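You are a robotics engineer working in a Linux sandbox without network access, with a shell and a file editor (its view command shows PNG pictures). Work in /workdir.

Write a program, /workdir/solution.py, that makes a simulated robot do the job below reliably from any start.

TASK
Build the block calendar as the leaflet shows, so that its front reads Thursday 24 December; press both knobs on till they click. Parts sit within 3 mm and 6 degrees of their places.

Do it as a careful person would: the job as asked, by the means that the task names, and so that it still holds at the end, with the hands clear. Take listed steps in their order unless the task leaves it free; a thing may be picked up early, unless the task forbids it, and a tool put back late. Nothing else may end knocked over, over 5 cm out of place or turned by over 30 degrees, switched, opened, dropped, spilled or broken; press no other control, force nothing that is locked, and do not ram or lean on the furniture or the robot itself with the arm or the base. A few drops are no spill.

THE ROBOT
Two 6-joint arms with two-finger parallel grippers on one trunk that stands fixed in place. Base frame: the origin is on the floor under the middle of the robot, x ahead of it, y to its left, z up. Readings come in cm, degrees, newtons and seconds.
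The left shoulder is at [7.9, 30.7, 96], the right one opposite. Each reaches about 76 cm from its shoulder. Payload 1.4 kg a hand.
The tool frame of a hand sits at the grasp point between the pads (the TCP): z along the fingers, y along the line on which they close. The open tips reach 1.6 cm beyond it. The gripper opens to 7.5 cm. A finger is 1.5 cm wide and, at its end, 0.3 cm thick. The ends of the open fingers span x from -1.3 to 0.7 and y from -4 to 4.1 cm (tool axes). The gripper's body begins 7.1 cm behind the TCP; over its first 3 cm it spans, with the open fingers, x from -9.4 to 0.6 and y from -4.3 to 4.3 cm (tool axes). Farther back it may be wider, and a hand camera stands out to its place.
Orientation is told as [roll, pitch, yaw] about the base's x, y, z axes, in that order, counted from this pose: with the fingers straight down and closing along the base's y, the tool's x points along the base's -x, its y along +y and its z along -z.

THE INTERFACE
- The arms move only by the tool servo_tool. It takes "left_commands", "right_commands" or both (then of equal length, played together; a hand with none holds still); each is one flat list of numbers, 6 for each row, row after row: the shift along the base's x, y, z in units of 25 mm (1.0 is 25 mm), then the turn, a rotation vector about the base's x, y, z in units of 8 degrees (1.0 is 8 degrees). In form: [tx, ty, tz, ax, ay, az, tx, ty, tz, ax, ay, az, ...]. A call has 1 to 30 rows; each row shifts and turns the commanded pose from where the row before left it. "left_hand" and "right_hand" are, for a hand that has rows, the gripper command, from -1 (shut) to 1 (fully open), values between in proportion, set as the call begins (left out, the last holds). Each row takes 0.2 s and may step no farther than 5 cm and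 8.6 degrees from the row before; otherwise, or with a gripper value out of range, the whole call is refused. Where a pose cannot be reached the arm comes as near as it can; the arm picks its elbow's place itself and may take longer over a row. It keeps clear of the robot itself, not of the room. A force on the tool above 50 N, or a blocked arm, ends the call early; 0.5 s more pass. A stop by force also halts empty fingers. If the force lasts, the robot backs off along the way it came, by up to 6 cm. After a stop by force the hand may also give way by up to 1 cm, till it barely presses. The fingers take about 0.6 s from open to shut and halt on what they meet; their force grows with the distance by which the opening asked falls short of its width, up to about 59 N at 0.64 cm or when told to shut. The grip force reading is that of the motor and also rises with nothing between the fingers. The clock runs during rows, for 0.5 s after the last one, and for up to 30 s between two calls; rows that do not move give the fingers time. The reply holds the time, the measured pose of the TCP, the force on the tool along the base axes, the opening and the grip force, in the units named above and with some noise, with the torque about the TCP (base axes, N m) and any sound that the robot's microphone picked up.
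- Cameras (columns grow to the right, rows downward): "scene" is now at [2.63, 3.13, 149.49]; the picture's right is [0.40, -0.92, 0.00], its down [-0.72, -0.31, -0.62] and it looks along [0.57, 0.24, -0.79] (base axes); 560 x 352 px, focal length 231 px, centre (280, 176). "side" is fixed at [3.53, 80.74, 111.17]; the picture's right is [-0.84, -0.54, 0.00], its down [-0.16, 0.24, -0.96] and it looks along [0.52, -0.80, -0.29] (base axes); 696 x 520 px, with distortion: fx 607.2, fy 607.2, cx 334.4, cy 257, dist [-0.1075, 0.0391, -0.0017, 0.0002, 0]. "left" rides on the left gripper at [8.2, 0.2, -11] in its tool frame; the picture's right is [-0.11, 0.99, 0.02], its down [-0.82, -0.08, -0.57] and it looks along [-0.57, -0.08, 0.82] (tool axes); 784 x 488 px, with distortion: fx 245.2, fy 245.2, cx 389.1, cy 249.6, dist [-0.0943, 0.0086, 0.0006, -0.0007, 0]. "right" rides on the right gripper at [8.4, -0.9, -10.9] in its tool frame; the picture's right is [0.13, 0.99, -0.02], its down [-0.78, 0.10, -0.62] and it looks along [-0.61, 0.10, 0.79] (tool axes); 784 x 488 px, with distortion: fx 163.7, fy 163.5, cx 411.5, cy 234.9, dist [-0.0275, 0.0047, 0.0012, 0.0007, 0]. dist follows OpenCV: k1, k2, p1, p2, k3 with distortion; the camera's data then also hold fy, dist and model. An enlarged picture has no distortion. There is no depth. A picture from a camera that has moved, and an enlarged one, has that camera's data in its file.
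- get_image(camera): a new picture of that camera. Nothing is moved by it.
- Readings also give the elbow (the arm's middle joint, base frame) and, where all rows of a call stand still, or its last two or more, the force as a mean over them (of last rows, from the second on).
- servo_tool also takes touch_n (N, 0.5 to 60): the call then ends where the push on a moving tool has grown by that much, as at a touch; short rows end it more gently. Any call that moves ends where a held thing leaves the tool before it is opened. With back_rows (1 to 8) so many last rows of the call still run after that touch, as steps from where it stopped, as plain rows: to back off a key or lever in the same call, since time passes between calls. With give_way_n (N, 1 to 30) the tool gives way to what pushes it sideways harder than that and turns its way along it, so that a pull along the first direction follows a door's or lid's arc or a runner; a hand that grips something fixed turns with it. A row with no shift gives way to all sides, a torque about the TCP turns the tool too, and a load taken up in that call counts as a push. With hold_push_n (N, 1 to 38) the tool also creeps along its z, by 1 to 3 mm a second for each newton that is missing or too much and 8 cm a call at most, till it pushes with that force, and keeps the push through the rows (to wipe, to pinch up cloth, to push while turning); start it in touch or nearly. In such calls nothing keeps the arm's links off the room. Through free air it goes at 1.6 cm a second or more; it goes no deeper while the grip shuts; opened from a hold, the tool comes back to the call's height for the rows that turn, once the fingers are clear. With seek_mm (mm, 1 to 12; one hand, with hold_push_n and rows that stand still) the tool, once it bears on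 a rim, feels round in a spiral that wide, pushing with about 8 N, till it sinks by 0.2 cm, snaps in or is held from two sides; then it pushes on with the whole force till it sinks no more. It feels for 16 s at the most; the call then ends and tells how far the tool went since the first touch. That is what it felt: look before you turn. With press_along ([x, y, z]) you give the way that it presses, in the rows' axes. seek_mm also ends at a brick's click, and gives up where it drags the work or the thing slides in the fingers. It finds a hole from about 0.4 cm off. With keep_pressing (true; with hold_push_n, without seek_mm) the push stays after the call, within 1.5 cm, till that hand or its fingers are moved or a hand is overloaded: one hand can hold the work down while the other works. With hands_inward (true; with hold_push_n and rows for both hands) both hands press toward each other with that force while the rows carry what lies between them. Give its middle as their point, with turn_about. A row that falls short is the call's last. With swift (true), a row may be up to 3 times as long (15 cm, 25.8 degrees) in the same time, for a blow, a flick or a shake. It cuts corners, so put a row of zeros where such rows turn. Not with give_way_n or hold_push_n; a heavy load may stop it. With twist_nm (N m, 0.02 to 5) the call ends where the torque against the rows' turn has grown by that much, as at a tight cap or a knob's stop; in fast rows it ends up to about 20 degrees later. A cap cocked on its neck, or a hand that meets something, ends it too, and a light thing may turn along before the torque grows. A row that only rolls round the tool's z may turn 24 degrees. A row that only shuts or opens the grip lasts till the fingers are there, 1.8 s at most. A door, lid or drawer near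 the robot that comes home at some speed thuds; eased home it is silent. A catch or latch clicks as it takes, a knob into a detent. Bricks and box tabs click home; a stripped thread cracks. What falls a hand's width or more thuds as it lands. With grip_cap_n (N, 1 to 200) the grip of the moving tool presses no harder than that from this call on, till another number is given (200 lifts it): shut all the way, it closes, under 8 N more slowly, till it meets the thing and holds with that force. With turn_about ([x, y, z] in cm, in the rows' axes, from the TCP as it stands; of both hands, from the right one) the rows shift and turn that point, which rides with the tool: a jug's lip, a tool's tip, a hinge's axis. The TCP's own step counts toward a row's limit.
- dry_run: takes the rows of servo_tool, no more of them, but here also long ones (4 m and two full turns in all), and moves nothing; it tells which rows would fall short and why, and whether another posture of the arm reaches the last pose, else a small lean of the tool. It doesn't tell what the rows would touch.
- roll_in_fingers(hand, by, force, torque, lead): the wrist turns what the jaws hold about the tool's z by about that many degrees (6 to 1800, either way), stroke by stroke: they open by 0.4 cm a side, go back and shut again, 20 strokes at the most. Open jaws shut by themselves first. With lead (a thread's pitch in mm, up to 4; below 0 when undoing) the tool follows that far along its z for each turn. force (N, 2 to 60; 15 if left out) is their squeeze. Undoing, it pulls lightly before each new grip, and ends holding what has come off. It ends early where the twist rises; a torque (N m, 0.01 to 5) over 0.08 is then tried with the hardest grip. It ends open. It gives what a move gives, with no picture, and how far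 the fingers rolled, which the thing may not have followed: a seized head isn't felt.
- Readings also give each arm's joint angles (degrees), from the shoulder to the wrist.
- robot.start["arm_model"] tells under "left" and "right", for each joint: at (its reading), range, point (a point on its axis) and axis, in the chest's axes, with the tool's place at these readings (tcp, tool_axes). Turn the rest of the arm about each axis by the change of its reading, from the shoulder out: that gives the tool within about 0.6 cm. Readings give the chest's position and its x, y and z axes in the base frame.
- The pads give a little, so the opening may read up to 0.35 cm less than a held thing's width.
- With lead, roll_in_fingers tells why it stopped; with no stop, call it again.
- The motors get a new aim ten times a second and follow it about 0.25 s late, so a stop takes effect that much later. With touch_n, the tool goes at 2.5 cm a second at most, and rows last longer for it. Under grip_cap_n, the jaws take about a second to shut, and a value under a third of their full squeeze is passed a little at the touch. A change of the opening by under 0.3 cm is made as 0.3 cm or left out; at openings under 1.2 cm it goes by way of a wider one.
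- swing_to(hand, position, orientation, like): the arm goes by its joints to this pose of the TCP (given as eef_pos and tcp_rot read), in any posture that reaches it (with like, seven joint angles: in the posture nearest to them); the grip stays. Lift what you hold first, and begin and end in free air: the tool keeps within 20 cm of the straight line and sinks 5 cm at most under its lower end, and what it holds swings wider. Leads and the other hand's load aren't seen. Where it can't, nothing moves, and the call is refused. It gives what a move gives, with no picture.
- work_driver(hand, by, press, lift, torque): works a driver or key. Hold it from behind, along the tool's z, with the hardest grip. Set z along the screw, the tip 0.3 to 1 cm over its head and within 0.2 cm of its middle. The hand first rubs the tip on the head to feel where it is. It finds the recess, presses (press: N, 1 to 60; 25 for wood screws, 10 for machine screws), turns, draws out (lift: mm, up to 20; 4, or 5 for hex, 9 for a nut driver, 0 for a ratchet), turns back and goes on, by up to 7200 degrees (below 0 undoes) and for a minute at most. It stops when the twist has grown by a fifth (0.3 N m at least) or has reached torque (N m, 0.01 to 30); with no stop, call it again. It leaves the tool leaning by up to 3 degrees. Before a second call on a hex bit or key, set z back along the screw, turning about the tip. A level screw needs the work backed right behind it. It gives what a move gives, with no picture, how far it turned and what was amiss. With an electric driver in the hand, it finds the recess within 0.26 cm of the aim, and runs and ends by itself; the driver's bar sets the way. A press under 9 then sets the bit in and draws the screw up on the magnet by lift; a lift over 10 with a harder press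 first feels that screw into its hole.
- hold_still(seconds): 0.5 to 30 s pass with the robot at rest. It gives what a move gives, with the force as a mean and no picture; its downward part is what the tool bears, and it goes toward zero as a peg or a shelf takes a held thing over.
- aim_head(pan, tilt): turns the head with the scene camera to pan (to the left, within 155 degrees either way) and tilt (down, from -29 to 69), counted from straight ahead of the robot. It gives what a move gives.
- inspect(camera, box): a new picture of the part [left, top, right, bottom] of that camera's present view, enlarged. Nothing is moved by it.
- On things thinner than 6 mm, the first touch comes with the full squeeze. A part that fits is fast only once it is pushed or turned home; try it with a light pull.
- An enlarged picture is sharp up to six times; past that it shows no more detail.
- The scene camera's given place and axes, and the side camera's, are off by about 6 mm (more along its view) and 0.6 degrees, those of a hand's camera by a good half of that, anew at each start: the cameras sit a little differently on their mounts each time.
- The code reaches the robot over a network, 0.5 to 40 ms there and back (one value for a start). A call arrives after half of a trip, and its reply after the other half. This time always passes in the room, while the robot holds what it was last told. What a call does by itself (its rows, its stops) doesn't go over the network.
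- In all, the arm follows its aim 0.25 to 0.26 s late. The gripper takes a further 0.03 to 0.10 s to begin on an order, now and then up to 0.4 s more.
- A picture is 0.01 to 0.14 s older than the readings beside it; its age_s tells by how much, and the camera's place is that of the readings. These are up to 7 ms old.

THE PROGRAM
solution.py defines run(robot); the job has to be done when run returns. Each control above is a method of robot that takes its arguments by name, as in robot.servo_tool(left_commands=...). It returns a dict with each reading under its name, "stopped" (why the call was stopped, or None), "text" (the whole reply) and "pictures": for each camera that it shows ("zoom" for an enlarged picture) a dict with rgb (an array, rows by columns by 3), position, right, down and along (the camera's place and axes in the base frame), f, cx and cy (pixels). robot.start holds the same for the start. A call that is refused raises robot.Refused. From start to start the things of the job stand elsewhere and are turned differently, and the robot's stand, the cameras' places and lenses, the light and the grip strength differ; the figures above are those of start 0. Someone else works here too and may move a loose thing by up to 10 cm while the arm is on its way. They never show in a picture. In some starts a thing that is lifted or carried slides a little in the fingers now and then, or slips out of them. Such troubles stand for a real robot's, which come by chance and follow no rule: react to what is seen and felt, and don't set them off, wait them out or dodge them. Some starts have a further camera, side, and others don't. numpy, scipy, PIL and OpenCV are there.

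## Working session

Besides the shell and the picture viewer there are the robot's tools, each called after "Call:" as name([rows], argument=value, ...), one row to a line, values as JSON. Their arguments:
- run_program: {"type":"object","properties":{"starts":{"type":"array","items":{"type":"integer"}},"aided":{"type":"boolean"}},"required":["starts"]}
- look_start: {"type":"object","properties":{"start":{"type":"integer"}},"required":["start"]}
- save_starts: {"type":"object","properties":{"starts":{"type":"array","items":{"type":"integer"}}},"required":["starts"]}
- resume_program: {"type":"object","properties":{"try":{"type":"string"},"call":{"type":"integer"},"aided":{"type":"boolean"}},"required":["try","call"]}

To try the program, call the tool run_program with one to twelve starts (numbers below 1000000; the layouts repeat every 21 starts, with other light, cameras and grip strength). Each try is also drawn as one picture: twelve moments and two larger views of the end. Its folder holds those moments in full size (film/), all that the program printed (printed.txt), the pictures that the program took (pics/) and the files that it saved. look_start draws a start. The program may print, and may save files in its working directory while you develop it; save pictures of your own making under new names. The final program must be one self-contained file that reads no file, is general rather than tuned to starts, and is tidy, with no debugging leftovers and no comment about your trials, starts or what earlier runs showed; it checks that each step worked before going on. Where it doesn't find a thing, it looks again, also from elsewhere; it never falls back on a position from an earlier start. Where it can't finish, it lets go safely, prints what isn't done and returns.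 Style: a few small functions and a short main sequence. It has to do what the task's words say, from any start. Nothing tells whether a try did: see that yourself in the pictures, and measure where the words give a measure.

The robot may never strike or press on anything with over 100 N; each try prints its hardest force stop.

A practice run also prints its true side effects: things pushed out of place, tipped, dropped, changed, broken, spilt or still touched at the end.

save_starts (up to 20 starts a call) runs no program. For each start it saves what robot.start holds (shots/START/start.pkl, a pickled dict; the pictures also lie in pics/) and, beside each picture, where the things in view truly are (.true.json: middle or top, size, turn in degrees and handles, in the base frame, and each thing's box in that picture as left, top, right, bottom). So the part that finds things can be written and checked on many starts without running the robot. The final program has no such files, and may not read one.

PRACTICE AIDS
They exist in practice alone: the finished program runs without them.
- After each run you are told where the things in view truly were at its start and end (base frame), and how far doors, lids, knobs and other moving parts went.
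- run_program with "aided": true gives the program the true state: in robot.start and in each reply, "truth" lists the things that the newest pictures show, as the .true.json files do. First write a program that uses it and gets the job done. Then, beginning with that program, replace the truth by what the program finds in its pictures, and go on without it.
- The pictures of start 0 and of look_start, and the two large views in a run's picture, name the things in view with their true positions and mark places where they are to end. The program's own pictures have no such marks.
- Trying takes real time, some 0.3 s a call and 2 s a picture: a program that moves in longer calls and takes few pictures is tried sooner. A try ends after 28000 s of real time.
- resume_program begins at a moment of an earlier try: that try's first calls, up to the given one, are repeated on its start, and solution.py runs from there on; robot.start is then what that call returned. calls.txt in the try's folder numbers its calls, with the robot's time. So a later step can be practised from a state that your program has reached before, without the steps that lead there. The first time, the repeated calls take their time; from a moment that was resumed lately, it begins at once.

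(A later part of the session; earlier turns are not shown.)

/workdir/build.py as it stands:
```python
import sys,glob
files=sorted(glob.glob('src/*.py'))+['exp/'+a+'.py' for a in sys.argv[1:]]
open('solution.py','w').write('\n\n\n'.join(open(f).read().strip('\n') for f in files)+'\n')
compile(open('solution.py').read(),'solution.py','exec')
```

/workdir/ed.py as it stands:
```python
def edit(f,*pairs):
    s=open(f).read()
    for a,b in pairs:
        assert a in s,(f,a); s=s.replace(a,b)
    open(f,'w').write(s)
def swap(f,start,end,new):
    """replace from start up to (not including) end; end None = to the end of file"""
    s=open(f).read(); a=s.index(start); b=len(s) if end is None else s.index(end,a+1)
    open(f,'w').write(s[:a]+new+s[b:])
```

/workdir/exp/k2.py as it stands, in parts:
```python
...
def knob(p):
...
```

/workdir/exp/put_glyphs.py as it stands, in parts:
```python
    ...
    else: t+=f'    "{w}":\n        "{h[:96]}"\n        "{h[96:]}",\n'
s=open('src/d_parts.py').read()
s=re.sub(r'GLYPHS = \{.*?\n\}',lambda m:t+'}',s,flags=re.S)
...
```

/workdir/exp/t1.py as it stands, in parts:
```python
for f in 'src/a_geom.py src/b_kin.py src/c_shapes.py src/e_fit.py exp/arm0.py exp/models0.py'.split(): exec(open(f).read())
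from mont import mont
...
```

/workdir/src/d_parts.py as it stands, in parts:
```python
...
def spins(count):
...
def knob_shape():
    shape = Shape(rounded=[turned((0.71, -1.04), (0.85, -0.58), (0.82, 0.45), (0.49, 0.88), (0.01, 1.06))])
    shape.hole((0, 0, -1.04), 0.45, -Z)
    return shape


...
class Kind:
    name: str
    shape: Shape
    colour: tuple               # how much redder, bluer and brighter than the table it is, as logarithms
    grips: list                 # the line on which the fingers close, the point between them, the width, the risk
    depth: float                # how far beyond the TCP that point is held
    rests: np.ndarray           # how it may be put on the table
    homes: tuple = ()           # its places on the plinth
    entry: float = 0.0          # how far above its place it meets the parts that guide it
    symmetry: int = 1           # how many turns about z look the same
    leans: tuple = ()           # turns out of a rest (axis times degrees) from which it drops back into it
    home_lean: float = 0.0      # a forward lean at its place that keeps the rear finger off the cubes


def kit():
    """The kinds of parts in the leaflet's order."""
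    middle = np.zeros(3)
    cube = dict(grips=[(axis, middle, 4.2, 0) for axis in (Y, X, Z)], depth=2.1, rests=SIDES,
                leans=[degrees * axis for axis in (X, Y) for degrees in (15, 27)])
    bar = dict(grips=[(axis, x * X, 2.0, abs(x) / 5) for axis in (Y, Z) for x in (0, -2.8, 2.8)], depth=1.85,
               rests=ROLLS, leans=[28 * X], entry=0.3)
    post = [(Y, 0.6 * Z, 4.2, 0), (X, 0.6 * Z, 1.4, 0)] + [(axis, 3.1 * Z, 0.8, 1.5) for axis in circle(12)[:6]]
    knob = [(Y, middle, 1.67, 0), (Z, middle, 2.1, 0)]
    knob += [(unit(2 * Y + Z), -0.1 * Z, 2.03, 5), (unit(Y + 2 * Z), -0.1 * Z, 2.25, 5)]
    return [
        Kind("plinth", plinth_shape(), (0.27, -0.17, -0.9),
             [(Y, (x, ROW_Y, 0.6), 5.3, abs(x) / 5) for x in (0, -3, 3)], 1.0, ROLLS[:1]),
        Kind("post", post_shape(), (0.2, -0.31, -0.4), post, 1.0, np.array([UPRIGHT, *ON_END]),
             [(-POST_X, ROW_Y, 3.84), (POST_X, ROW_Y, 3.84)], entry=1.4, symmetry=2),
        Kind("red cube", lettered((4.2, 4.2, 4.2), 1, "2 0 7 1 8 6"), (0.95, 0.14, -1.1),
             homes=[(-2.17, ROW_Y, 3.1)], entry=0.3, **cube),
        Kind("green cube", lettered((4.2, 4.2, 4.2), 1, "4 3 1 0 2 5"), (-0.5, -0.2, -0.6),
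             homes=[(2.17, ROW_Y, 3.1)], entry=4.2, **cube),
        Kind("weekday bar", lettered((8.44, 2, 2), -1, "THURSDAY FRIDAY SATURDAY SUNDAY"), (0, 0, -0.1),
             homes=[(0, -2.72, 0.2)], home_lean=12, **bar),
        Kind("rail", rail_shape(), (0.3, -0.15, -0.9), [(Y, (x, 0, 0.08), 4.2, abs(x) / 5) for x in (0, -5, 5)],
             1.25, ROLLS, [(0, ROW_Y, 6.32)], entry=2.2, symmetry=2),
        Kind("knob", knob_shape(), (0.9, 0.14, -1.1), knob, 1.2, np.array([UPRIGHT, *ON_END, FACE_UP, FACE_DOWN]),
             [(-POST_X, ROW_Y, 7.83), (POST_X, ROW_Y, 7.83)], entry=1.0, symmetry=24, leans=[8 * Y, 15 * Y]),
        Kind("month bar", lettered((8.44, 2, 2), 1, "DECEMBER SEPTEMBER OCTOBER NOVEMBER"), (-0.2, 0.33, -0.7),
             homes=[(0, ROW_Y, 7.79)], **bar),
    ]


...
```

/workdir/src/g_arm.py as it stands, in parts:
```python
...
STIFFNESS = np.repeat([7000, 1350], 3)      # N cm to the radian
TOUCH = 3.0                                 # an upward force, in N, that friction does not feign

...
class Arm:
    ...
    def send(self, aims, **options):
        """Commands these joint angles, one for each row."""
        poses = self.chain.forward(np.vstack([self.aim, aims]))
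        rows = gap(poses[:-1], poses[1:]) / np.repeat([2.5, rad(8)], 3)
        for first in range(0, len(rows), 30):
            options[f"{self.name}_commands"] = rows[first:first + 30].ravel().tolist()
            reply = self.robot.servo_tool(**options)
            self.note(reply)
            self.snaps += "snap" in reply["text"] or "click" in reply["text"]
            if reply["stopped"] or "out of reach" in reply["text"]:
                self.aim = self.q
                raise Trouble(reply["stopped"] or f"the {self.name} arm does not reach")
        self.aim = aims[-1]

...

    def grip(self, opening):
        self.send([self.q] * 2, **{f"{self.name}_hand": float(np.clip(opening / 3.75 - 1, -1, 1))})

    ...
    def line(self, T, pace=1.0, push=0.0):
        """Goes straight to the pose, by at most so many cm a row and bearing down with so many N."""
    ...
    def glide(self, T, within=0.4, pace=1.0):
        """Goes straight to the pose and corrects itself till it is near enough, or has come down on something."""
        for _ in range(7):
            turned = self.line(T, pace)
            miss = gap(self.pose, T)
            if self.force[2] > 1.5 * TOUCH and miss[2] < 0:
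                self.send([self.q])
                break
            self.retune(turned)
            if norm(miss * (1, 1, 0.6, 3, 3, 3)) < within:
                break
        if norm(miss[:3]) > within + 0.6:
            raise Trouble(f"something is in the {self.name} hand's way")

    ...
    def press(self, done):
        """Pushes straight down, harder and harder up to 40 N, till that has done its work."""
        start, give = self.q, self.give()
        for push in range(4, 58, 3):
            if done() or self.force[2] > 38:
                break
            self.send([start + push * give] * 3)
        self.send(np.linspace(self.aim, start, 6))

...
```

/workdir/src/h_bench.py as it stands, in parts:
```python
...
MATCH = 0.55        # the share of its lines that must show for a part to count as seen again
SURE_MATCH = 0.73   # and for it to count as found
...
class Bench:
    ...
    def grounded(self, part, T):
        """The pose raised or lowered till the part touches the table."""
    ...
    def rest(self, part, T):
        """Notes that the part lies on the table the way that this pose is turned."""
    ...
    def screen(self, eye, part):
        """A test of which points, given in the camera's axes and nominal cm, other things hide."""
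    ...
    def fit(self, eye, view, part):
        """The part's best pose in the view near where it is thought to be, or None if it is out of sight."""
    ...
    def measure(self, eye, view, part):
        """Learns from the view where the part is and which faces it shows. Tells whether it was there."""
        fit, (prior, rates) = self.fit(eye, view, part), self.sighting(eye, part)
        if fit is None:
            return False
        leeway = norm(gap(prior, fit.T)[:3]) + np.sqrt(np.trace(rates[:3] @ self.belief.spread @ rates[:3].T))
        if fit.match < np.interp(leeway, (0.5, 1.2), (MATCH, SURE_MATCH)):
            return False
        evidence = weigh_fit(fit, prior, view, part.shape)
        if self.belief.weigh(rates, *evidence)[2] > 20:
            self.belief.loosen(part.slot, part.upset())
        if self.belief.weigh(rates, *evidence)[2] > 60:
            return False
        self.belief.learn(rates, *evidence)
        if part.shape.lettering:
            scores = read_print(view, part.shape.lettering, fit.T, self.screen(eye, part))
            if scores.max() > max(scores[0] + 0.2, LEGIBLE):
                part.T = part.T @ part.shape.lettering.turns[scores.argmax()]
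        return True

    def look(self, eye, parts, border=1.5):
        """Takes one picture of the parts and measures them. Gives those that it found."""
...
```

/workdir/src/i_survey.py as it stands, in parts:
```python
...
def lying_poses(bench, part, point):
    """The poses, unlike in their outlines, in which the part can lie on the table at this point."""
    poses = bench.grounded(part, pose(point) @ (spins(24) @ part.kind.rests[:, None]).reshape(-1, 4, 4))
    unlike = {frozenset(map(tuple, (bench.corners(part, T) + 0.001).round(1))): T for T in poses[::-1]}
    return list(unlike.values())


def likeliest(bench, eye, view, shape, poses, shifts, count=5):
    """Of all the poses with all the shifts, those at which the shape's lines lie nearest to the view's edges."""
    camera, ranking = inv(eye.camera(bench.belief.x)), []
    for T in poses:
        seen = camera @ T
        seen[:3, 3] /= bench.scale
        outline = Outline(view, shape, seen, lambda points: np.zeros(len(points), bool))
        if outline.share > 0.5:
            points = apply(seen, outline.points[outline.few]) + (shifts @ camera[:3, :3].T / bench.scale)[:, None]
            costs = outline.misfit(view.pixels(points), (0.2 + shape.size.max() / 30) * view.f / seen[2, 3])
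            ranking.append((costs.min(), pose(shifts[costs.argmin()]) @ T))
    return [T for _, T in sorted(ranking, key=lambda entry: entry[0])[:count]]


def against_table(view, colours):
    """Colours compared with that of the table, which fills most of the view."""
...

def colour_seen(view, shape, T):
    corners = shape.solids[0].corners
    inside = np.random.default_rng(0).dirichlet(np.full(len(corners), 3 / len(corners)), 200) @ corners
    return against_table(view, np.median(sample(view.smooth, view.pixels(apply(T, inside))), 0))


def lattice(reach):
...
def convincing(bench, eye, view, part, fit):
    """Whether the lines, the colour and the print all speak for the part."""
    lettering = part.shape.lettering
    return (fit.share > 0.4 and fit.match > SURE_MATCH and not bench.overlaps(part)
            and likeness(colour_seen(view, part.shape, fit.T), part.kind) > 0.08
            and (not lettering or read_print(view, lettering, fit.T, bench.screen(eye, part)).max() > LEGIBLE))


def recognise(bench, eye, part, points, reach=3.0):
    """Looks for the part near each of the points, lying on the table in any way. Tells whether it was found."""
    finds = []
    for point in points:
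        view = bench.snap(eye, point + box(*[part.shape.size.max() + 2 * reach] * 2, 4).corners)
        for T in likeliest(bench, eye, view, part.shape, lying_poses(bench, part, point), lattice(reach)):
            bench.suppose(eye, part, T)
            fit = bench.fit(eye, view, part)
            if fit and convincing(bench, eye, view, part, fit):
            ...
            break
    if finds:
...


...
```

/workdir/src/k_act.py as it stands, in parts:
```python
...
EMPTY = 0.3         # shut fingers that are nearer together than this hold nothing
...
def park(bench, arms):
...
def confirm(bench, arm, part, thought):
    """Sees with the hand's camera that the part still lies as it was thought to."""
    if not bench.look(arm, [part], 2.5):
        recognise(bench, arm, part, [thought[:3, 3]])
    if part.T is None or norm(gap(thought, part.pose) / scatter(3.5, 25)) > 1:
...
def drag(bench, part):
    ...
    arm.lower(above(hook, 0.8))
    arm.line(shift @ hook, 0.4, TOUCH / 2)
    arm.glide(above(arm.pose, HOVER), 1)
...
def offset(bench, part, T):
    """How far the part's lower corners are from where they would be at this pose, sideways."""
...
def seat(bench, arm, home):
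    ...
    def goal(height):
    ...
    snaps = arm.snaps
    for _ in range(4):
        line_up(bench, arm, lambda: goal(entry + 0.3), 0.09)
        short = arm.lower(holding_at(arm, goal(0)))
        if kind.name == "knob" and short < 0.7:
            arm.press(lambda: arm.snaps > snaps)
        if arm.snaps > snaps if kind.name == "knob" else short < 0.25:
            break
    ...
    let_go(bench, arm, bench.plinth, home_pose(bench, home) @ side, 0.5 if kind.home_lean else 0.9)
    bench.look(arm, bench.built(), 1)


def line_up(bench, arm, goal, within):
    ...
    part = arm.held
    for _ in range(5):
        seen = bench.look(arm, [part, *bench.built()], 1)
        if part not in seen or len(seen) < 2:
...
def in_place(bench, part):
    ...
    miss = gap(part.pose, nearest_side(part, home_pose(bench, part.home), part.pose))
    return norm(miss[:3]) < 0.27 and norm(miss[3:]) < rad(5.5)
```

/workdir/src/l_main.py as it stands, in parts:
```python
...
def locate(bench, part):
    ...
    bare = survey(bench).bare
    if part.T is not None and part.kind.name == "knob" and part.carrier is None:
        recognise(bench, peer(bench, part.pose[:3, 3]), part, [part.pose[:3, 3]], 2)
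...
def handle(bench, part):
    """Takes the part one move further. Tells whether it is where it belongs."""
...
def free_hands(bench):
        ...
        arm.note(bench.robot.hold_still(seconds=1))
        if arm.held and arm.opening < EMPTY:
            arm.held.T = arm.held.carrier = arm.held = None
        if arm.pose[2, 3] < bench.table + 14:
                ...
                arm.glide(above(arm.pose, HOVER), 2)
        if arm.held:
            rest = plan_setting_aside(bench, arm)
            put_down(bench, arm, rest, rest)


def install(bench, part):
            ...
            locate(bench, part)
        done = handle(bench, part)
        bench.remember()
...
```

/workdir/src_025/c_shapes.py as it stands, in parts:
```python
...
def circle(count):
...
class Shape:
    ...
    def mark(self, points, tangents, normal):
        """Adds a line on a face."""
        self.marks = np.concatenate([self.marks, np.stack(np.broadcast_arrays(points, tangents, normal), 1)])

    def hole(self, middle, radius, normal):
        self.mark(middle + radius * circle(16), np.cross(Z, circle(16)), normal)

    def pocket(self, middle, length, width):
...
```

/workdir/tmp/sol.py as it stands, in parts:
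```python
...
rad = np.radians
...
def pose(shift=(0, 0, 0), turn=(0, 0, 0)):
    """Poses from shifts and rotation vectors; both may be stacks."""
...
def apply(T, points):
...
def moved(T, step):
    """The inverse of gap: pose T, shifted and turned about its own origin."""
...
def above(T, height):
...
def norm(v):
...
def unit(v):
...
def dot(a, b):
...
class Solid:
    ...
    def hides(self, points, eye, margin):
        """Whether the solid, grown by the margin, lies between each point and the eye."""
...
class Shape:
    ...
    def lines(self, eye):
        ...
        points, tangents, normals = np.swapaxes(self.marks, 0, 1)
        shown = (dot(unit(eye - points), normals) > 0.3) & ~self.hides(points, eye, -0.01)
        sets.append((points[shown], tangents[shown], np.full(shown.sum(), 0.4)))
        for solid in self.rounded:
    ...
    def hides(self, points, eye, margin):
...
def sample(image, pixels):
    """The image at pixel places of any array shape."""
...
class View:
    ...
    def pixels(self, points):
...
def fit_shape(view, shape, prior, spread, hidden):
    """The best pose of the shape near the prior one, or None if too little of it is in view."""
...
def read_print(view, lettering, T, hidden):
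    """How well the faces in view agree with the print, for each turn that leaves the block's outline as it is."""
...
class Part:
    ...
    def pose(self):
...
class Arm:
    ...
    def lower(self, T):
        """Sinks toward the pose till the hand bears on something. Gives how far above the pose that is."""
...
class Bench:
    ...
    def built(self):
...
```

View /workdir/tmp/a.png

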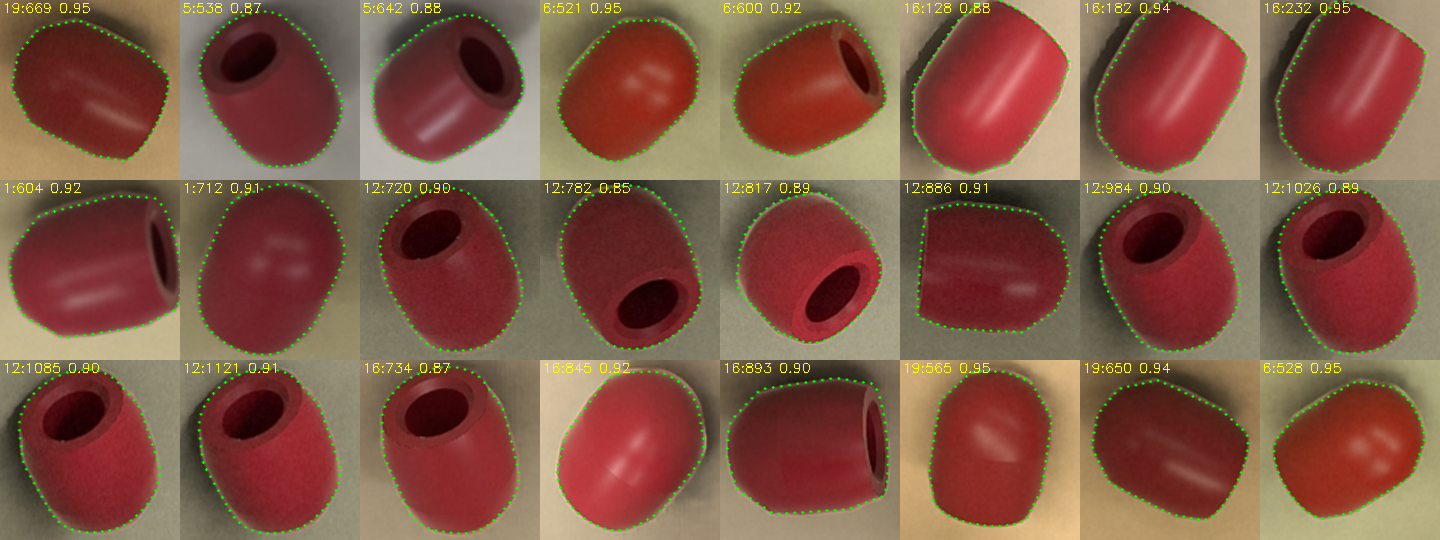

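```bash
cd /workdir && rm -f tmp/*.png; python3 - <<'E'
from ed import *
edit('src/c_shapes.py',("""        shown = (dot(unit(eye - points), normals) > 0.3) & ~self.hides(points, eye, -0.01)
""","""        shown = (dot(unit(eye - points), normals) > 0.3) & ~self.hides(points + 0.15 * normals, eye, 0)
"""))
E
python3 build.py && cp solution.py tmp/sol.py && cat >> exp/k2.py <<'E'
# the flipped hypothesis
s=knob(p); out=[]
for v,T,S,name,_ in V:
    w=[fit_shape(v,s,T@pose(turn=np.pi*X),S,none)]
    ax=T[:3,2]; ray=unit(T[:3,3]); mir=ax-2*dot(ax,ray)*ray
    for a in (mir,-mir):
        c=np.cross(ax,a); w.append(fit_shape(v,s,moved(T,np.append((0,0,0),unit(c)*np.arccos(dot(ax,a)))),S,none))
    out.append(max([f.match for f in w if dot(f.T[:3,2],ax)<.8] or [0]))
print('wrong',np.round(out,2))
E
python3 exp/k2.py
```

```text
old [0.95 0.78 0.82 0.81 0.91 0.94 0.92 0.96 0.94 0.78 0.78 0.94 0.86 0.87 0.93 0.95 0.91 0.91 0.82 0.83 0.86 0.92 0.87 0.85 0.87 0.85 0.78 0.92 0.89 0.96 0.93 0.95 0.83]
[ 0.71 -1.04 -0.58  0.82  0.45  0.49  0.88  1.06  0.43 -0.94] 0.9014072056053981
[ 0.71 -1.04 -0.56  0.82  0.45  0.49  0.88  1.06  0.43 -0.94] 0.9021368948979305
[ 0.71 -1.04 -0.58  0.82  0.45  0.49  0.88  1.06  0.43 -0.94] 0.9040254262197651
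[ 0.72 -1.04 -0.59  0.82  0.45  0.49  0.88  1.06  0.43 -0.94] 0.9050963296728258
[ 0.72 -1.04 -0.58  0.82  0.46  0.49  0.88  1.06  0.43 -0.94] 0.906493024630192
[0.96 0.89 0.91 0.87 0.91 0.94 0.91 0.95 0.95 0.89 0.91 0.94 0.91 0.87 0.94 0.95 0.91 0.9  0.89 0.84 0.89 0.92 0.89 0.88 0.84 0.82 0.89 0.92 0.91 0.95 0.94 0.95 0.91]
wrong [0.75 0.76 0.84 0.83 0.63 0.71 0.75 0.72 0.8  0.8  0.8  0.73 0.84 0.57 0.52 0.5  0.57 0.69 0.78 0.94 0.96 0.57 0.79 0.8  0.77 0.76 0.79 0.71 0.63 0.74 0.78 0.75 0.83]
```

View /workdir/tmp/a.png

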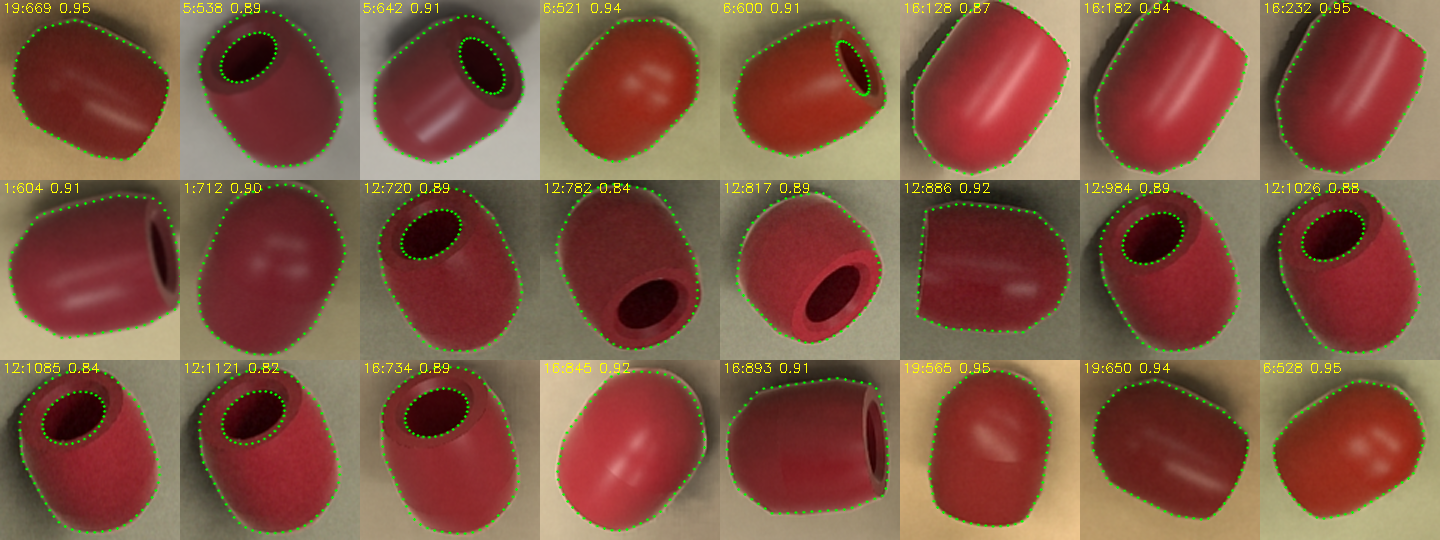

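```bash
cd /workdir && rm -rf src_028 && cp -r src src_028 && python3 - <<'E'
from ed import *
edit('src/c_shapes.py',("""    def hole(self, middle, radius, normal):
        self.mark(middle + radius * circle(16), np.cross(Z, circle(16)), normal)
""","""    def hole(self, middle, radius, normal, count=16):
        self.mark(middle + radius * circle(count), np.cross(Z, circle(count)), normal)
"""),('"""Adds a line on a face."""','"""Adds a line on a face or just under it."""'))
edit('src/d_parts.py',("shape.hole((0, 0, -1.04), 0.45, -Z)","shape.hole((0, 0, -0.94), 0.43, -Z, 32)"),
 ("(0.71, -1.04), (0.85, -0.58), (0.82, 0.45)","(0.72, -1.04), (0.85, -0.58), (0.82, 0.46)"),
 ("""    home_lean: float = 0.0      # a forward lean at its place that keeps the rear finger off the cubes
""","""    tumbles: tuple = ()         # further turns in which it may lie after a fall
    home_lean: float = 0.0      # a forward lean at its place that keeps the rear finger off the cubes
    clicks: bool = False
"""),
 ("entry=1.4, symmetry=2),","entry=1.4, symmetry=2, tumbles=[90 * X]),"),
 ("entry=1.0, symmetry=24, leans=[8 * Y, 15 * Y]),","entry=1.0, symmetry=24, leans=[8 * Y, 15 * Y],\n             tumbles=[128 * X, 159 * X], clicks=True),"))
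edit('src/i_survey.py',("""    poses = bench.grounded(part, pose(point) @ (spins(24) @ part.kind.rests[:, None]).reshape(-1, 4, 4))
""","""    rests = np.array([*part.kind.rests, *(pose(turn=rad(turn)) for turn in part.kind.tumbles)])
    poses = bench.grounded(part, pose(point) @ (spins(24) @ rests[:, None]).reshape(-1, 4, 4))
"""),("def likeliest(bench, eye, view, shape, poses, shifts, count=5):","def likeliest(bench, eye, view, shape, poses, shifts, count):"),
("""    finds = []
    for point in points:""","""    finds, count = [], 5 if eye is bench.head else 10
    for point in points:"""),("lattice(reach)):","lattice(reach), count):"),
("""def colour_seen(view, shape, T):
    corners = shape.solids[0].corners
    inside = np.random.default_rng(0).dirichlet(np.full(len(corners), 3 / len(corners)), 200) @ corners
    return against_table(view, np.median(sample(view.smooth, view.pixels(apply(T, inside))), 0))
""","""def colour_seen(view, shape, T, hidden):
    corners = shape.solids[0].corners
    inside = apply(T, np.random.default_rng(0).dirichlet(np.full(len(corners), 3 / len(corners)), 600) @ corners)
    inside = inside[np.argsort(hidden(inside), kind="stable")[:120]]
    return against_table(view, np.median(sample(view.smooth, view.pixels(inside)), 0))
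"""),
("""    lettering = part.shape.lettering
    return (fit.share > 0.4 and""","""    lettering, hidden = part.shape.lettering, bench.screen(eye, part)
    return (fit.share > 0.3 and"""),("colour_seen(view, part.shape, fit.T), part.kind)","colour_seen(view, part.shape, fit.T, hidden), part.kind)"),
("read_print(view, lettering, fit.T, bench.screen(eye, part)).max()","read_print(view, lettering, fit.T, hidden).max()"))
edit('src/g_arm.py',("""        for first in range(0, len(rows), 30):
""","""        pieces = 1 + np.maximum(norm(rows[:, :3]) / 1.95, norm(rows[:, 3:]) / 1.05).astype(int)
        rows = np.repeat(rows / pieces[:, None], pieces, 0)
        for first in range(0, len(rows), 30):
"""),
("""    def grip(self, opening):
        self.send([self.q] * 2, **{""","""    def grip(self, opening):
        self.send([self.q] * 2, grip_cap_n=SQUEEZE, **{"""),
("""TOUCH = 3.0 ""","""SQUEEZE = 30                                # the grip's force, in N, except for pressing
TOUCH = 3.0 """),
("self.send([start + push * give] * 3)","self.send([start + push * give] * 3, grip_cap_n=200)"),
("if self.force[2] > 1.5 * TOUCH and miss[2] < 0:","if self.force[2] > 1.5 * TOUCH and miss[2] < 0.2:"))
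edit('src/h_bench.py',("np.interp(leeway, (0.5, 1.2), (MATCH, SURE_MATCH))","np.interp(leeway, (0.5, 1.2, 4), (MATCH, SURE_MATCH, SURE_MATCH + 0.1))"))
edit('src/k_act.py',("arm.line(shift @ hook, 0.4, TOUCH / 2)","arm.line(shift @ above(arm.pose, -0.2), 0.4, TOUCH / 2)"),
("""    if not bench.look(arm, [part], 2.5):
        recognise(bench, arm, part, [rest[:3, 3]])""","""    if part.kind.symmetry > 2 or not bench.look(arm, [part], 2.5):
        recognise(bench, arm, part, [rest[:3, 3]])"""),
("""    for _ in range(4):
        line_up""","""    for _ in range(5):
        line_up"""),
("""        if kind.name == "knob" and short < 0.7:""","""        if kind.clicks and short < 0.7:"""),
("""if arm.snaps > snaps if kind.name == "knob" else short < 0.25:""","""if arm.snaps > snaps if kind.clicks else short + offset(bench, part, goal(0)) / 2 < 0.25:"""),
("    return norm(miss[:3]) < 0.27 and norm(miss[3:]) < rad(5.5)","    return part.kind.clicks or (norm(miss[:3] * (1, 1, 0.6)) < 0.27 and norm(miss[3:]) < rad(5.5))"))
edit('src/l_main.py',('part.kind.name == "knob" and part.carrier is None','part.kind.symmetry > 2 and part.carrier is None'),
("        done = handle(bench, part)","        done = in_place(bench, part) or handle(bench, part)"))
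E
sed -n '/^def drag/,/^def pick/p' src/k_act.py; grep -h -A3 "^   drag" runs/028_start*/log.txt | grep -c lower;  for s in 1 3 6 16 19; do grep -v "^      v" runs/028_start$s/log.txt | grep -A4 "^   drag" | grep "drag\|lower\|recog" | cut -c1-120; done
python3 - <<'E'
import glob,re
for f in sorted(glob.glob('runs/02[5-8]_start*/log.txt')):
    L=open(f).read().split('\n')
    for i,l in enumerate(L):
        m=re.match(r"   in place\? \w+ (.*?) \[",l)
        if m and L[i-1].startswith('      v') and ' s ' not in L[i-1][:16]:
            j=i-1; blk=[]
            while L[j].startswith('      v'): blk.append(L[j]); j-=1
            if not any(m.group(1) in b and 'True' in b for b in blk): print(f,l,[b for b in blk if m.group(1) in b])
    print(f[5:16],[l.split()[3:6] for l in L if re.match(r'      v\d+ s plinth',l)][-1:])
E
```

```text
def drag(bench, part):
    """Slides a part that cannot be taken to a handier place, with the shut fingertips hooked behind it."""
    arm, hook, shift = plan_drag(bench, part)
    planned, hook = part.pose, inv(part.pose) @ hook
    top = bench.corners(part)[:, 2].max() - bench.table
    arm.grip(0)
    approach(bench, arm, above(planned @ hook, max(HOVER, top + 2)), part)
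    for height in (top + 1.5, top + 0.3):
        confirm(bench, arm, part, planned)
        arm.glide(above(part.pose @ hook, height), 0.3)
    hook, part.T = part.pose @ hook, None
    arm.lower(above(hook, 0.8))
    arm.line(shift @ above(arm.pose, -0.2), 0.4, TOUCH / 2)
    arm.glide(above(arm.pose, HOVER), 1)


def pick(bench, part, move):
5
   drag [ 62.52 -15.91] right by [-9.66  2.58] tool z [ 0.41  0.11 -0.91] y [-0.88 -0.23 -0.42]
   lower -0.47 in 12 calls [0.21 0.05]
    recognise s weekday bar 6 [ 52.06 -13.35  74.87] up [ 0. -0.  1.]
   drag [67.89 19.23] left by [-9.4   3.42] tool z [ 0.81 -0.22 -0.54] y [-0.53  0.14 -0.84]
   lower 2.37 in 7 calls [ 0.48 -0.  ]
   drag [66.98 12.93] left by [-2.86  9.58] tool z [ 0.56 -0.32 -0.77] y [-0.66  0.38 -0.64]
   lower -0.07 in 8 calls [ 0.45 -0.21]
    recognise s month bar 6 [64.77 21.21 74.48] up [ 0. -1.  0.]
   drag [64.77 21.21] left by [-9.87  1.62] tool z [ 0.41 -0.11 -0.91] y [ 0.88 -0.23  0.42]
   lower -0.82 in 12 calls [ 0.46 -0.02]
    recognise s month bar 6 [55.45 23.15 74.48] up [ 0. -1.  0.]
   drag [66.15  0.86] right by [-8.25 -5.65] tool z [ 0.66  0.38 -0.64] y [0.56 0.32 0.77]
   lower -0.46 in 12 calls [0.43 0.1 ]
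    recognise s knob 1 [61.86 -2.68 74.9 ] up [ 1. -0.  0.]
   drag [ 67.89 -11.21] right by [-9.98 -0.68] tool z [ 0.56  0.32 -0.77] y [-0.66 -0.38 -0.64]
   lower -0.84 in 7 calls [ 0.17 -0.13]
    recognise s rail 6 [ 58.67 -12.2   74.1 ] up [-0. -0.  1.]
025_start14 [['True', 'm0.94', 'sh0.60']]
025_start7/ [['True', 'm0.91', 'sh0.42']]
026_start1/ [['True', 'm0.96', 'sh0.74']]
026_start12 [['True', 'm0.93', 'sh0.81']]
026_start16 [['True', 'm0.94', 'sh0.91']]
026_start18 [['True', 'm0.93', 'sh0.60']]
026_start19 [['True', 'm0.97', 'sh0.58']]
026_start3/ [['True', 'm0.94', 'sh0.61']]
026_start5/ [['True', 'm0.91', 'sh0.60']]
026_start6/ [['True', 'm0.94', 'sh0.60']]
027_start16 [['True', 'm0.95', 'sh1.00']]
027_start3/ [['True', 'm0.85', 'sh1.00']]
027_start6/ [['True', 'm0.95', 'sh1.00']]
028_start1/ [['True', 'm0.95', 'sh0.60']]
028_start12 [['True', 'm0.95', 'sh0.60']]
028_start16 [['True', 'm0.96', 'sh0.60']]
028_start19 [['True', 'm0.96', 'sh0.59']]
028_start3/ [['True', 'm0.91', 'sh0.78']]
028_start6/ [['True', 'm0.94', 'sh0.60']]
```

```bash
cd /workdir && python3 - <<'E'
from ed import *
edit('src/k_act.py',("""    arm.lower(above(hook, 0.8))
    arm.line(shift @ above(arm.pose, -0.2), 0.4, TOUCH / 2)""","""    short = arm.lower(above(hook, 0.8))
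    arm.line(shift @ above(hook, max(short + 0.5, 0)), 0.4, TOUCH / 2)"""),
("""    bench.look(arm, bench.built(), 1)

""","""    if part not in bench.look(arm, bench.built(), 1) and not kind.clicks:
        park(bench, [arm])
        if not bench.look(bench.head, [part]):
            part.T = None

"""))
edit('src/l_main.py',("""        if arm.held and arm.opening < EMPTY:
""","""        if arm.held:
            arm.grip(0)
        if arm.held and arm.opening < EMPTY:
"""))
E
python3 build.py dev && python3 -c "import solution"
```

```text
(no output)
```

Call:
run_program(starts=[0,2,4,8,9,10])

```text
start 0: the program ran to its end; ended at 811 s after 790 calls; force stops 0; side effects: none; picture: runs/029_start0/film.png
truly, at the start (base frame, cm): calendar plinth middle [59.7, 24.1, 74.9], turned 115.0 degrees; red number cube middle [47.6, 6.3, 75.7], turned -80.0 degrees; green number cube middle [35.1, 33.4, 75.7], turned -30.0 degrees; weekday bar middle [54.5, -1.2, 74.7], turned -104.0 degrees; month bar middle [38.5, 26.1, 74.7], turned -172.0 degrees; side post middle [47.2, 40.4, 77.4], turned 130.0 degrees; side post middle [48.3, 32.1, 77.4], turned -88.0 degrees; top rail middle [69.1, -11.6, 74.4], turned 179.0 degrees; red knob middle [39.1, 16.5, 74.5], turned 24.0 degrees; red knob middle [45.8, 11.9, 74.5], turned -38.0 degrees; post holder middle [50.8, 47.1, 74.7], turned -39.0 degrees; paperback middle [53.5, 59.5, 82.6], turned -92.0 degrees
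truly, at the end (base frame, cm): calendar plinth middle [36.5, -5.3, 74.9], turned -150.0 degrees; red number cube middle [38.9, -5.4, 77.8], turned -150.0 degrees; green number cube middle [35.4, -7.3, 77.8], turned -150.0 degrees; weekday bar middle [35.2, -3.1, 75.0], turned -150.0 degrees; month bar middle [37.2, -6.4, 82.2], turned -151.0 degrees; side post middle [32.8, -8.9, 78.5], turned 30.0 degrees; side post middle [41.5, -3.9, 78.5], turned -150.0 degrees; top rail middle [37.2, -6.4, 80.8], turned -150.0 degrees; red knob middle [41.5, -3.9, 82.2], turned 173.0 degrees; red knob middle [32.8, -8.9, 82.2], turned -41.0 degrees
1x The calendar reads Thursday 24 December. | 1x real time 727

start 2: the program ran to its end; ended at 367 s after 456 calls; force stops 0; side effects: none; picture: runs/029_start2/film.png
truly, at the start (base frame, cm): 
truly, at the end (base frame, cm): calendar plinth middle [30.4, 4.4, 76.1], turned -45.0 degrees; red number cube middle [29.9, 6.9, 79.3], turned -46.0 degrees; green number cube middle [48.6, 66.6, 76.9], turned -70.0 degrees; weekday bar middle [48.0, 10.0, 75.7], turned 97.0 degrees; month bar middle [28.8, 43.5, 75.7], turned -171.0 degrees; side post middle [27.4, 9.4, 80.1], turned -45.0 degrees; side post middle [35.5, 1.3, 80.1], turned -46.0 degrees; top rail middle [60.1, 8.8, 75.5], turned 39.0 degrees; red knob middle [39.8, 31.6, 75.6], turned 132.0 degrees; red knob middle [53.2, 47.7, 75.6], turned 93.0 degrees; spray bottle middle [15.9, 62.4, 88.2], turned -22.0 degrees
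8x neither hand gets at the green cube | 1x Not done: green cube, weekday bar, rail, knob, knob, month bar. | 1x real time 386

start 4: the program ran to its end; ended at 523 s after 642 calls; force stops 0; side effects: none; picture: runs/029_start4/film.png
truly, at the start (base frame, cm): 
truly, at the end (base frame, cm): calendar plinth middle [31.0, -6.7, 75.6], turned -150.0 degrees; red number cube middle [28.6, 33.2, 76.4], turned -44.0 degrees; green number cube middle [52.1, 13.6, 76.4], turned 111.0 degrees; weekday bar middle [52.6, 1.7, 75.3], turned -123.0 degrees; month bar middle [53.0, 54.2, 75.3], turned 25.0 degrees; side post middle [23.6, 62.4, 75.0], turned -68.0 degrees; side post middle [36.2, -5.2, 79.4], turned -150.0 degrees; top rail middle [36.9, 7.6, 75.0], turned -66.0 degrees; red knob middle [58.1, 8.2, 75.2], turned 1.0 degrees; red knob middle [63.4, 3.3, 75.2], turned -11.0 degrees
6x neither hand gets at the post | 2x the post is nowhere to be seen | 1x Not done: post, red cube, green cube, weekday bar, rail, knob, knob, m | 1x real time 554

start 8: the program ran to its end; ended at 909 s after 862 calls; force stops 0; side effects: none; picture: runs/029_start8/film.png
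truly, at the start (base frame, cm): calendar plinth middle [42.7, -3.3, 74.3], turned 164.0 degrees; red number cube middle [63.1, -13.8, 75.1], turned -101.0 degrees; green number cube middle [57.0, 33.8, 75.1], turned -19.0 degrees; weekday bar middle [49.2, -13.6, 74.1], turned 50.0 degrees; month bar middle [66.1, 8.4, 74.1], turned 170.0 degrees; side post middle [71.0, 32.2, 76.9], turned 36.0 degrees; side post middle [57.5, 3.3, 76.9], turned 27.0 degrees; top rail middle [57.7, -24.1, 73.8], turned -79.0 degrees; red knob middle [34.0, -10.8, 73.9], turned -88.0 degrees; red knob middle [39.5, 13.7, 73.9], turned -83.0 degrees; spray bottle middle [51.6, -48.4, 86.6], turned 169.0 degrees
truly, at the end (base frame, cm): calendar plinth middle [33.5, 2.3, 74.3], turned -60.0 degrees; red number cube middle [33.6, 4.9, 77.3], turned -60.0 degrees; green number cube middle [35.6, 1.2, 77.3], turned -60.0 degrees; weekday bar middle [31.2, 1.1, 74.4], turned -60.0 degrees; month bar middle [34.4, 3.2, 81.8], turned -60.0 degrees; side post middle [32.0, 7.5, 78.0], turned -60.0 degrees; side post middle [37.2, -1.5, 78.0], turned 120.0 degrees; top rail middle [34.6, 3.0, 80.4], turned -60.0 degrees; red knob middle [37.2, -1.5, 81.9], turned -136.0 degrees; red knob middle [32.0, 7.5, 81.9], turned -60.0 degrees
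1x the red cube does not lie as it did | 1x The calendar reads Thursday 24 December. | 1x real time 800

start 9: the program ran to its end; ended at 590 s after 708 calls; force stops 0; side effects: none; picture: runs/029_start9/film.png
truly, at the start (base frame, cm): 
truly, at the end (base frame, cm): calendar plinth middle [32.2, -2.5, 76.1], turned -150.0 degrees; red number cube middle [34.9, -2.6, 79.5], turned -150.0 degrees; green number cube middle [31.0, -4.9, 79.5], turned -150.0 degrees; weekday bar middle [30.6, 0.0, 76.2], turned -150.0 degrees; month bar middle [26.2, 14.3, 75.8], turned -166.0 degrees; side post middle [27.9, -6.7, 80.3], turned 30.0 degrees; side post middle [38.0, -0.8, 80.3], turned 30.0 degrees; top rail middle [41.8, -15.8, 75.5], turned 45.0 degrees; red knob middle [47.5, -6.5, 75.6], turned -92.0 degrees; red knob middle [47.4, -18.7, 75.6], turned -39.0 degrees
1x stopped in row 20 (right hand): the held thing left the tool; the comm | 7x neither hand gets at the rail | 1x Not done: rail, knob, knob, month bar. | 1x real time 541

start 10: the program ran to its end; ended at 904 s after 856 calls; force stops 0; side effects: none; picture: runs/029_start10/film.png
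truly, at the start (base frame, cm): calendar plinth middle [38.1, 9.1, 75.3], turned 136.0 degrees; red number cube middle [37.4, -15.6, 76.0], turned -39.0 degrees; green number cube middle [33.0, -8.8, 76.0], turned -175.0 degrees; weekday bar middle [39.4, 20.6, 75.0], turned -19.0 degrees; month bar middle [30.7, -27.5, 75.0], turned -100.0 degrees; side post middle [49.4, -1.8, 77.7], turned 165.0 degrees; side post middle [43.9, 25.9, 77.7], turned -88.0 degrees; top rail middle [49.3, -12.9, 74.8], turned -66.0 degrees; red knob middle [35.7, -33.1, 74.9], turned -63.0 degrees; red knob middle [31.3, -18.4, 74.9], turned 7.0 degrees; post holder middle [54.0, 15.2, 76.5], turned -88.0 degrees
truly, at the end (base frame, cm): calendar plinth middle [32.5, 8.1, 75.3], turned -45.0 degrees; red number cube middle [32.0, 10.5, 78.2], turned -45.0 degrees; green number cube middle [34.8, 7.8, 78.2], turned -45.0 degrees; weekday bar middle [30.7, 6.3, 75.4], turned -45.0 degrees; month bar middle [33.5, 9.0, 82.5], turned -45.0 degrees; side post middle [29.8, 12.6, 78.9], turned 135.0 degrees; side post middle [37.0, 5.5, 78.9], turned -45.0 degrees; top rail middle [33.5, 9.1, 81.2], turned 135.0 degrees; red knob middle [37.0, 5.5, 82.6], turned -54.0 degrees; red knob middle [29.8, 12.6, 82.6], turned 19.0 degrees
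1x something is in the left hand's way | 1x The calendar reads Thursday 24 December. | 1x real time 794
```

```bash
cd /workdir; for s in 2 4; do echo == $s; grep -v "^      v\|offset\|free_hands\|survey" runs/029_start$s/log.txt | cut -c1-200 | uniq | head -48; done
```

```text
== 2
    recognise s plinth 6 [39.    2.07 76.02] up [0. 0. 1.]
    recognise s post holder 6 [44.   55.22 75.65] up [0. 0. 1.]
    recognise s rail 6 [60.46  9.29 75.42] up [ 0. -0.  1.]
    recognise s red cube 6 [46.9  26.8  76.86] up [-0. -1.  0.]
    recognise s green cube 6 [48.77 66.56 76.86] up [0. 0. 1.]
    recognise s post 6 [33.1  33.46 78.84] up [ 0. -0.  1.]
    recognise s post 6 [35.3  53.02 78.88] up [-0.  0.  1.]
    recognise s weekday bar 6 [48.28 10.33 75.79] up [-0. -0.  1.]
    recognise s month bar 6 [29.12 43.43 75.8 ] up [-0. -1.  0.]
    recognise s knob 6 [40.14 31.68 75.64] up [ 1. -0. -0.]
    recognise s knob 6 [53.32 47.74 75.63] up [ 1. -0.  0.]
> plan_plinth [] 2.7s at [38.75  2.09 76.09] up [ 0. -0.  1.] left q [ 41.  50.  80.  45.  85. -40.] tilt 8.0 to [30.6  4.6] up [0. 0. 1.] yaw -45.0 tilt 8.0
> pick ['plinth'] call 44 t=36
> put_down ['left'] call 57 t=50
   lower 0.08 in 5 calls [ 0.1  -0.16]
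   in hand [ 0.21 -1.46  1.75] low 0.09
> plan_part ['post'] 0.6s at [32.9  33.41 78.95] up [ 0. -0.  1.] left q [-14.  19. 125.  36.  90.  48.] tilt 0.0 home
> pick ['post'] call 93 t=73
> seat ['left'] call 105 t=85
   lower 0.02 in 8 calls [-0.05  0.01]
   in hand [0.12 0.02 1.47] low 1.31
   in place? True post [-0.04 -0.02  0.09] [-0.1 -0.3 -0.1]
> plan_part ['post'] 0.8s at [35.12 53.16 78.87] up [-0.  0.  1.] left q [-26.  53.  76.  67. 106. -44.] tilt 22.0 to [37.4 19. ] up [0. 0. 1.] yaw -120.0 tilt 23.0
> pick ['post'] call 150 t=120
> put_down ['left'] call 162 t=131
   lower -0.04 in 5 calls [-0.04  0.05]
   in hand [-0.04  0.01  1.51] low 0.07
> plan_part ['post'] 0.6s at [37.41 19.06 78.71] up [-0. -0.  1.] left q [ 16.  25. 115.  38.  97.  76.] tilt 8.0 home
> pick ['post'] call 175 t=144
> seat ['left'] call 187 t=154
   lower 0.01 in 8 calls [0.02 0.01]
   in hand [0.19 0.01 1.64] low 1.32
   in place? True post [ 0.04 -0.01  0.02] [ 0.2 -0.2  0. ]
> plan_part ['red cube'] 5.5s at [46.84 26.83 76.74] up [-0. -1.  0.] left q [ 1. 58. 64. 65. 87. 20.] tilt 7.0 to [ 35.  -18.6] up [ 0.   -0.45  0.89] yaw -150.0 tilt 56.0
> pick ['red cube'] call 228 t=192
> put_down ['left'] call 241 t=206
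   lower -0.00 in 6 calls [ 0.44 -0.51]
   in hand [ 0.04 -0.01  1.98] low 0.27
> plan_part ['red cube'] 1.1s at [ 34.86 -17.91  76.77] up [ 0. -0.  1.] right q [ 24.  32. 110.  38.  90.  -6.] tilt 0.0 home
> pick ['red cube'] call 254 t=220
> seat ['right'] call 268 t=237
   lower 0.00 in 4 calls [ 0.04 -0.07]
   in hand [ 0.09 -0.01  1.94] low 2.49
   in place? True red cube [ 0.06 -0.05  0.01] [ 0.2  0.3 -0.1]
> plan_part ['green cube'] -> None
> drag ['green cube'] call 312 t=278
Setback: neither hand gets at the green cube
> plan_part ['green cube'] -> None
== 4
    recognise s plinth 6 [48.2  25.54 75.21] up [-0. -0.  1.]
    recognise s post holder 6 NOT FOUND
    recognise s rail 6 [37.22  8.27 74.65] up [-0. -0.  1.]
    recognise s red cube 5 [28.89 33.93 75.99] up [ 0. -1.  0.]
    recognise s green cube 6 [52.39 14.29 75.98] up [-0. -0.  1.]
    recognise s post 6 [39.62 47.36 77.8 ] up [ 0. -0.  1.]
    recognise s post 6 [27.93 54.96 77.8 ] up [ 0. -0.  1.]
    recognise s weekday bar 6 [52.93  2.23 74.92] up [ 0. -0.  1.]
    recognise s month bar 6 [53.42 55.1  74.92] up [-0. -1.  0.]
    recognise s knob 2 [58.56  8.79 74.77] up [ 1.  0. -0.]
    recognise s knob 1 [64.21  3.89 74.77] up [ 1.    0.   -0.01]
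> plan_plinth [] 1.3s at [48.14 25.44 75.2 ] up [-0. -0.  1.] left q [  9.  46.  89.  39.  86. -37.] tilt 8.0 to [30.6 -6.2] up [0. 0. 1.] yaw -150.0 tilt 8.0
> pick ['plinth'] call 48 t=40
> put_down ['left'] call 61 t=54
   lower 0.19 in 5 calls [ 0.11 -0.12]
   in hand [0.26 1.37 1.63] low 0.25
    recognise s post holder 6 NOT FOUND
> plan_part ['post'] 0.7s at [39.25 46.63 78.33] up [ 0. -0.  1.] left q [  -5.   26.  130.   12.  126. -110.] tilt 38.0 to [27.  5.] up [0. 0. 1.] yaw -90.0 tilt 38.0
> pick ['post'] call 103 t=85
> put_down ['left'] call 116 t=98
   lower -0.03 in 5 calls [ 0.15 -0.12]
   in hand [-1.63 -0.    3.39] low 0.04
> plan_part ['post'] 0.5s at [27.16  4.94 78.25] up [-0. -0.  1.] right q [ 60.  41.  90.  42.  86. -30.] tilt 8.0 home
> pick ['post'] call 130 t=114
> seat ['right'] call 145 t=129
   lower -0.04 in 8 calls [-0.05 -0.09]
   in hand [0.18 0.   1.55] low 1.14
   in place? True post [ 0.05 -0.02  0.01] [0.1 0.3 0.1]
    recognise s post holder 6 [48.3  42.9  75.45] up [0. 0. 1.]
> plan_part ['post'] -> None
> drag ['post'] call 201 t=166
   drag [27.91 54.45] left by [3.09 7.38] tool z [-0.45  0.45 -0.77] y [-0.54  0.54  0.64]
   lower -1.09 in 22 calls [-0.04 -0.07]
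    recognise s post 6 [27.42 56.75 78.24] up [ 0. -0.  1.]
> plan_part ['post'] -> None
> drag ['post'] call 259 t=200
   drag [27.42 56.75] left by [-0.27  1.98] tool z [-0.42  0.73 -0.54] y [-0.27  0.47  0.84]
   lower -0.90 in 22 calls [ 0.   -0.01]
    recognise s post 6 [25.81 60.57 75.08] up [1. 0. 0.]
> plan_part ['post'] -> None
> drag ['post'] call 322 t=240
Setback: neither hand gets at the post
> plan_part ['post'] -> None
> drag ['post'] call 342 t=249
Setback: neither hand gets at the post
> plan_part ['post'] -> None
> drag ['post'] call 362 t=259
Setback: neither hand gets at the post
```

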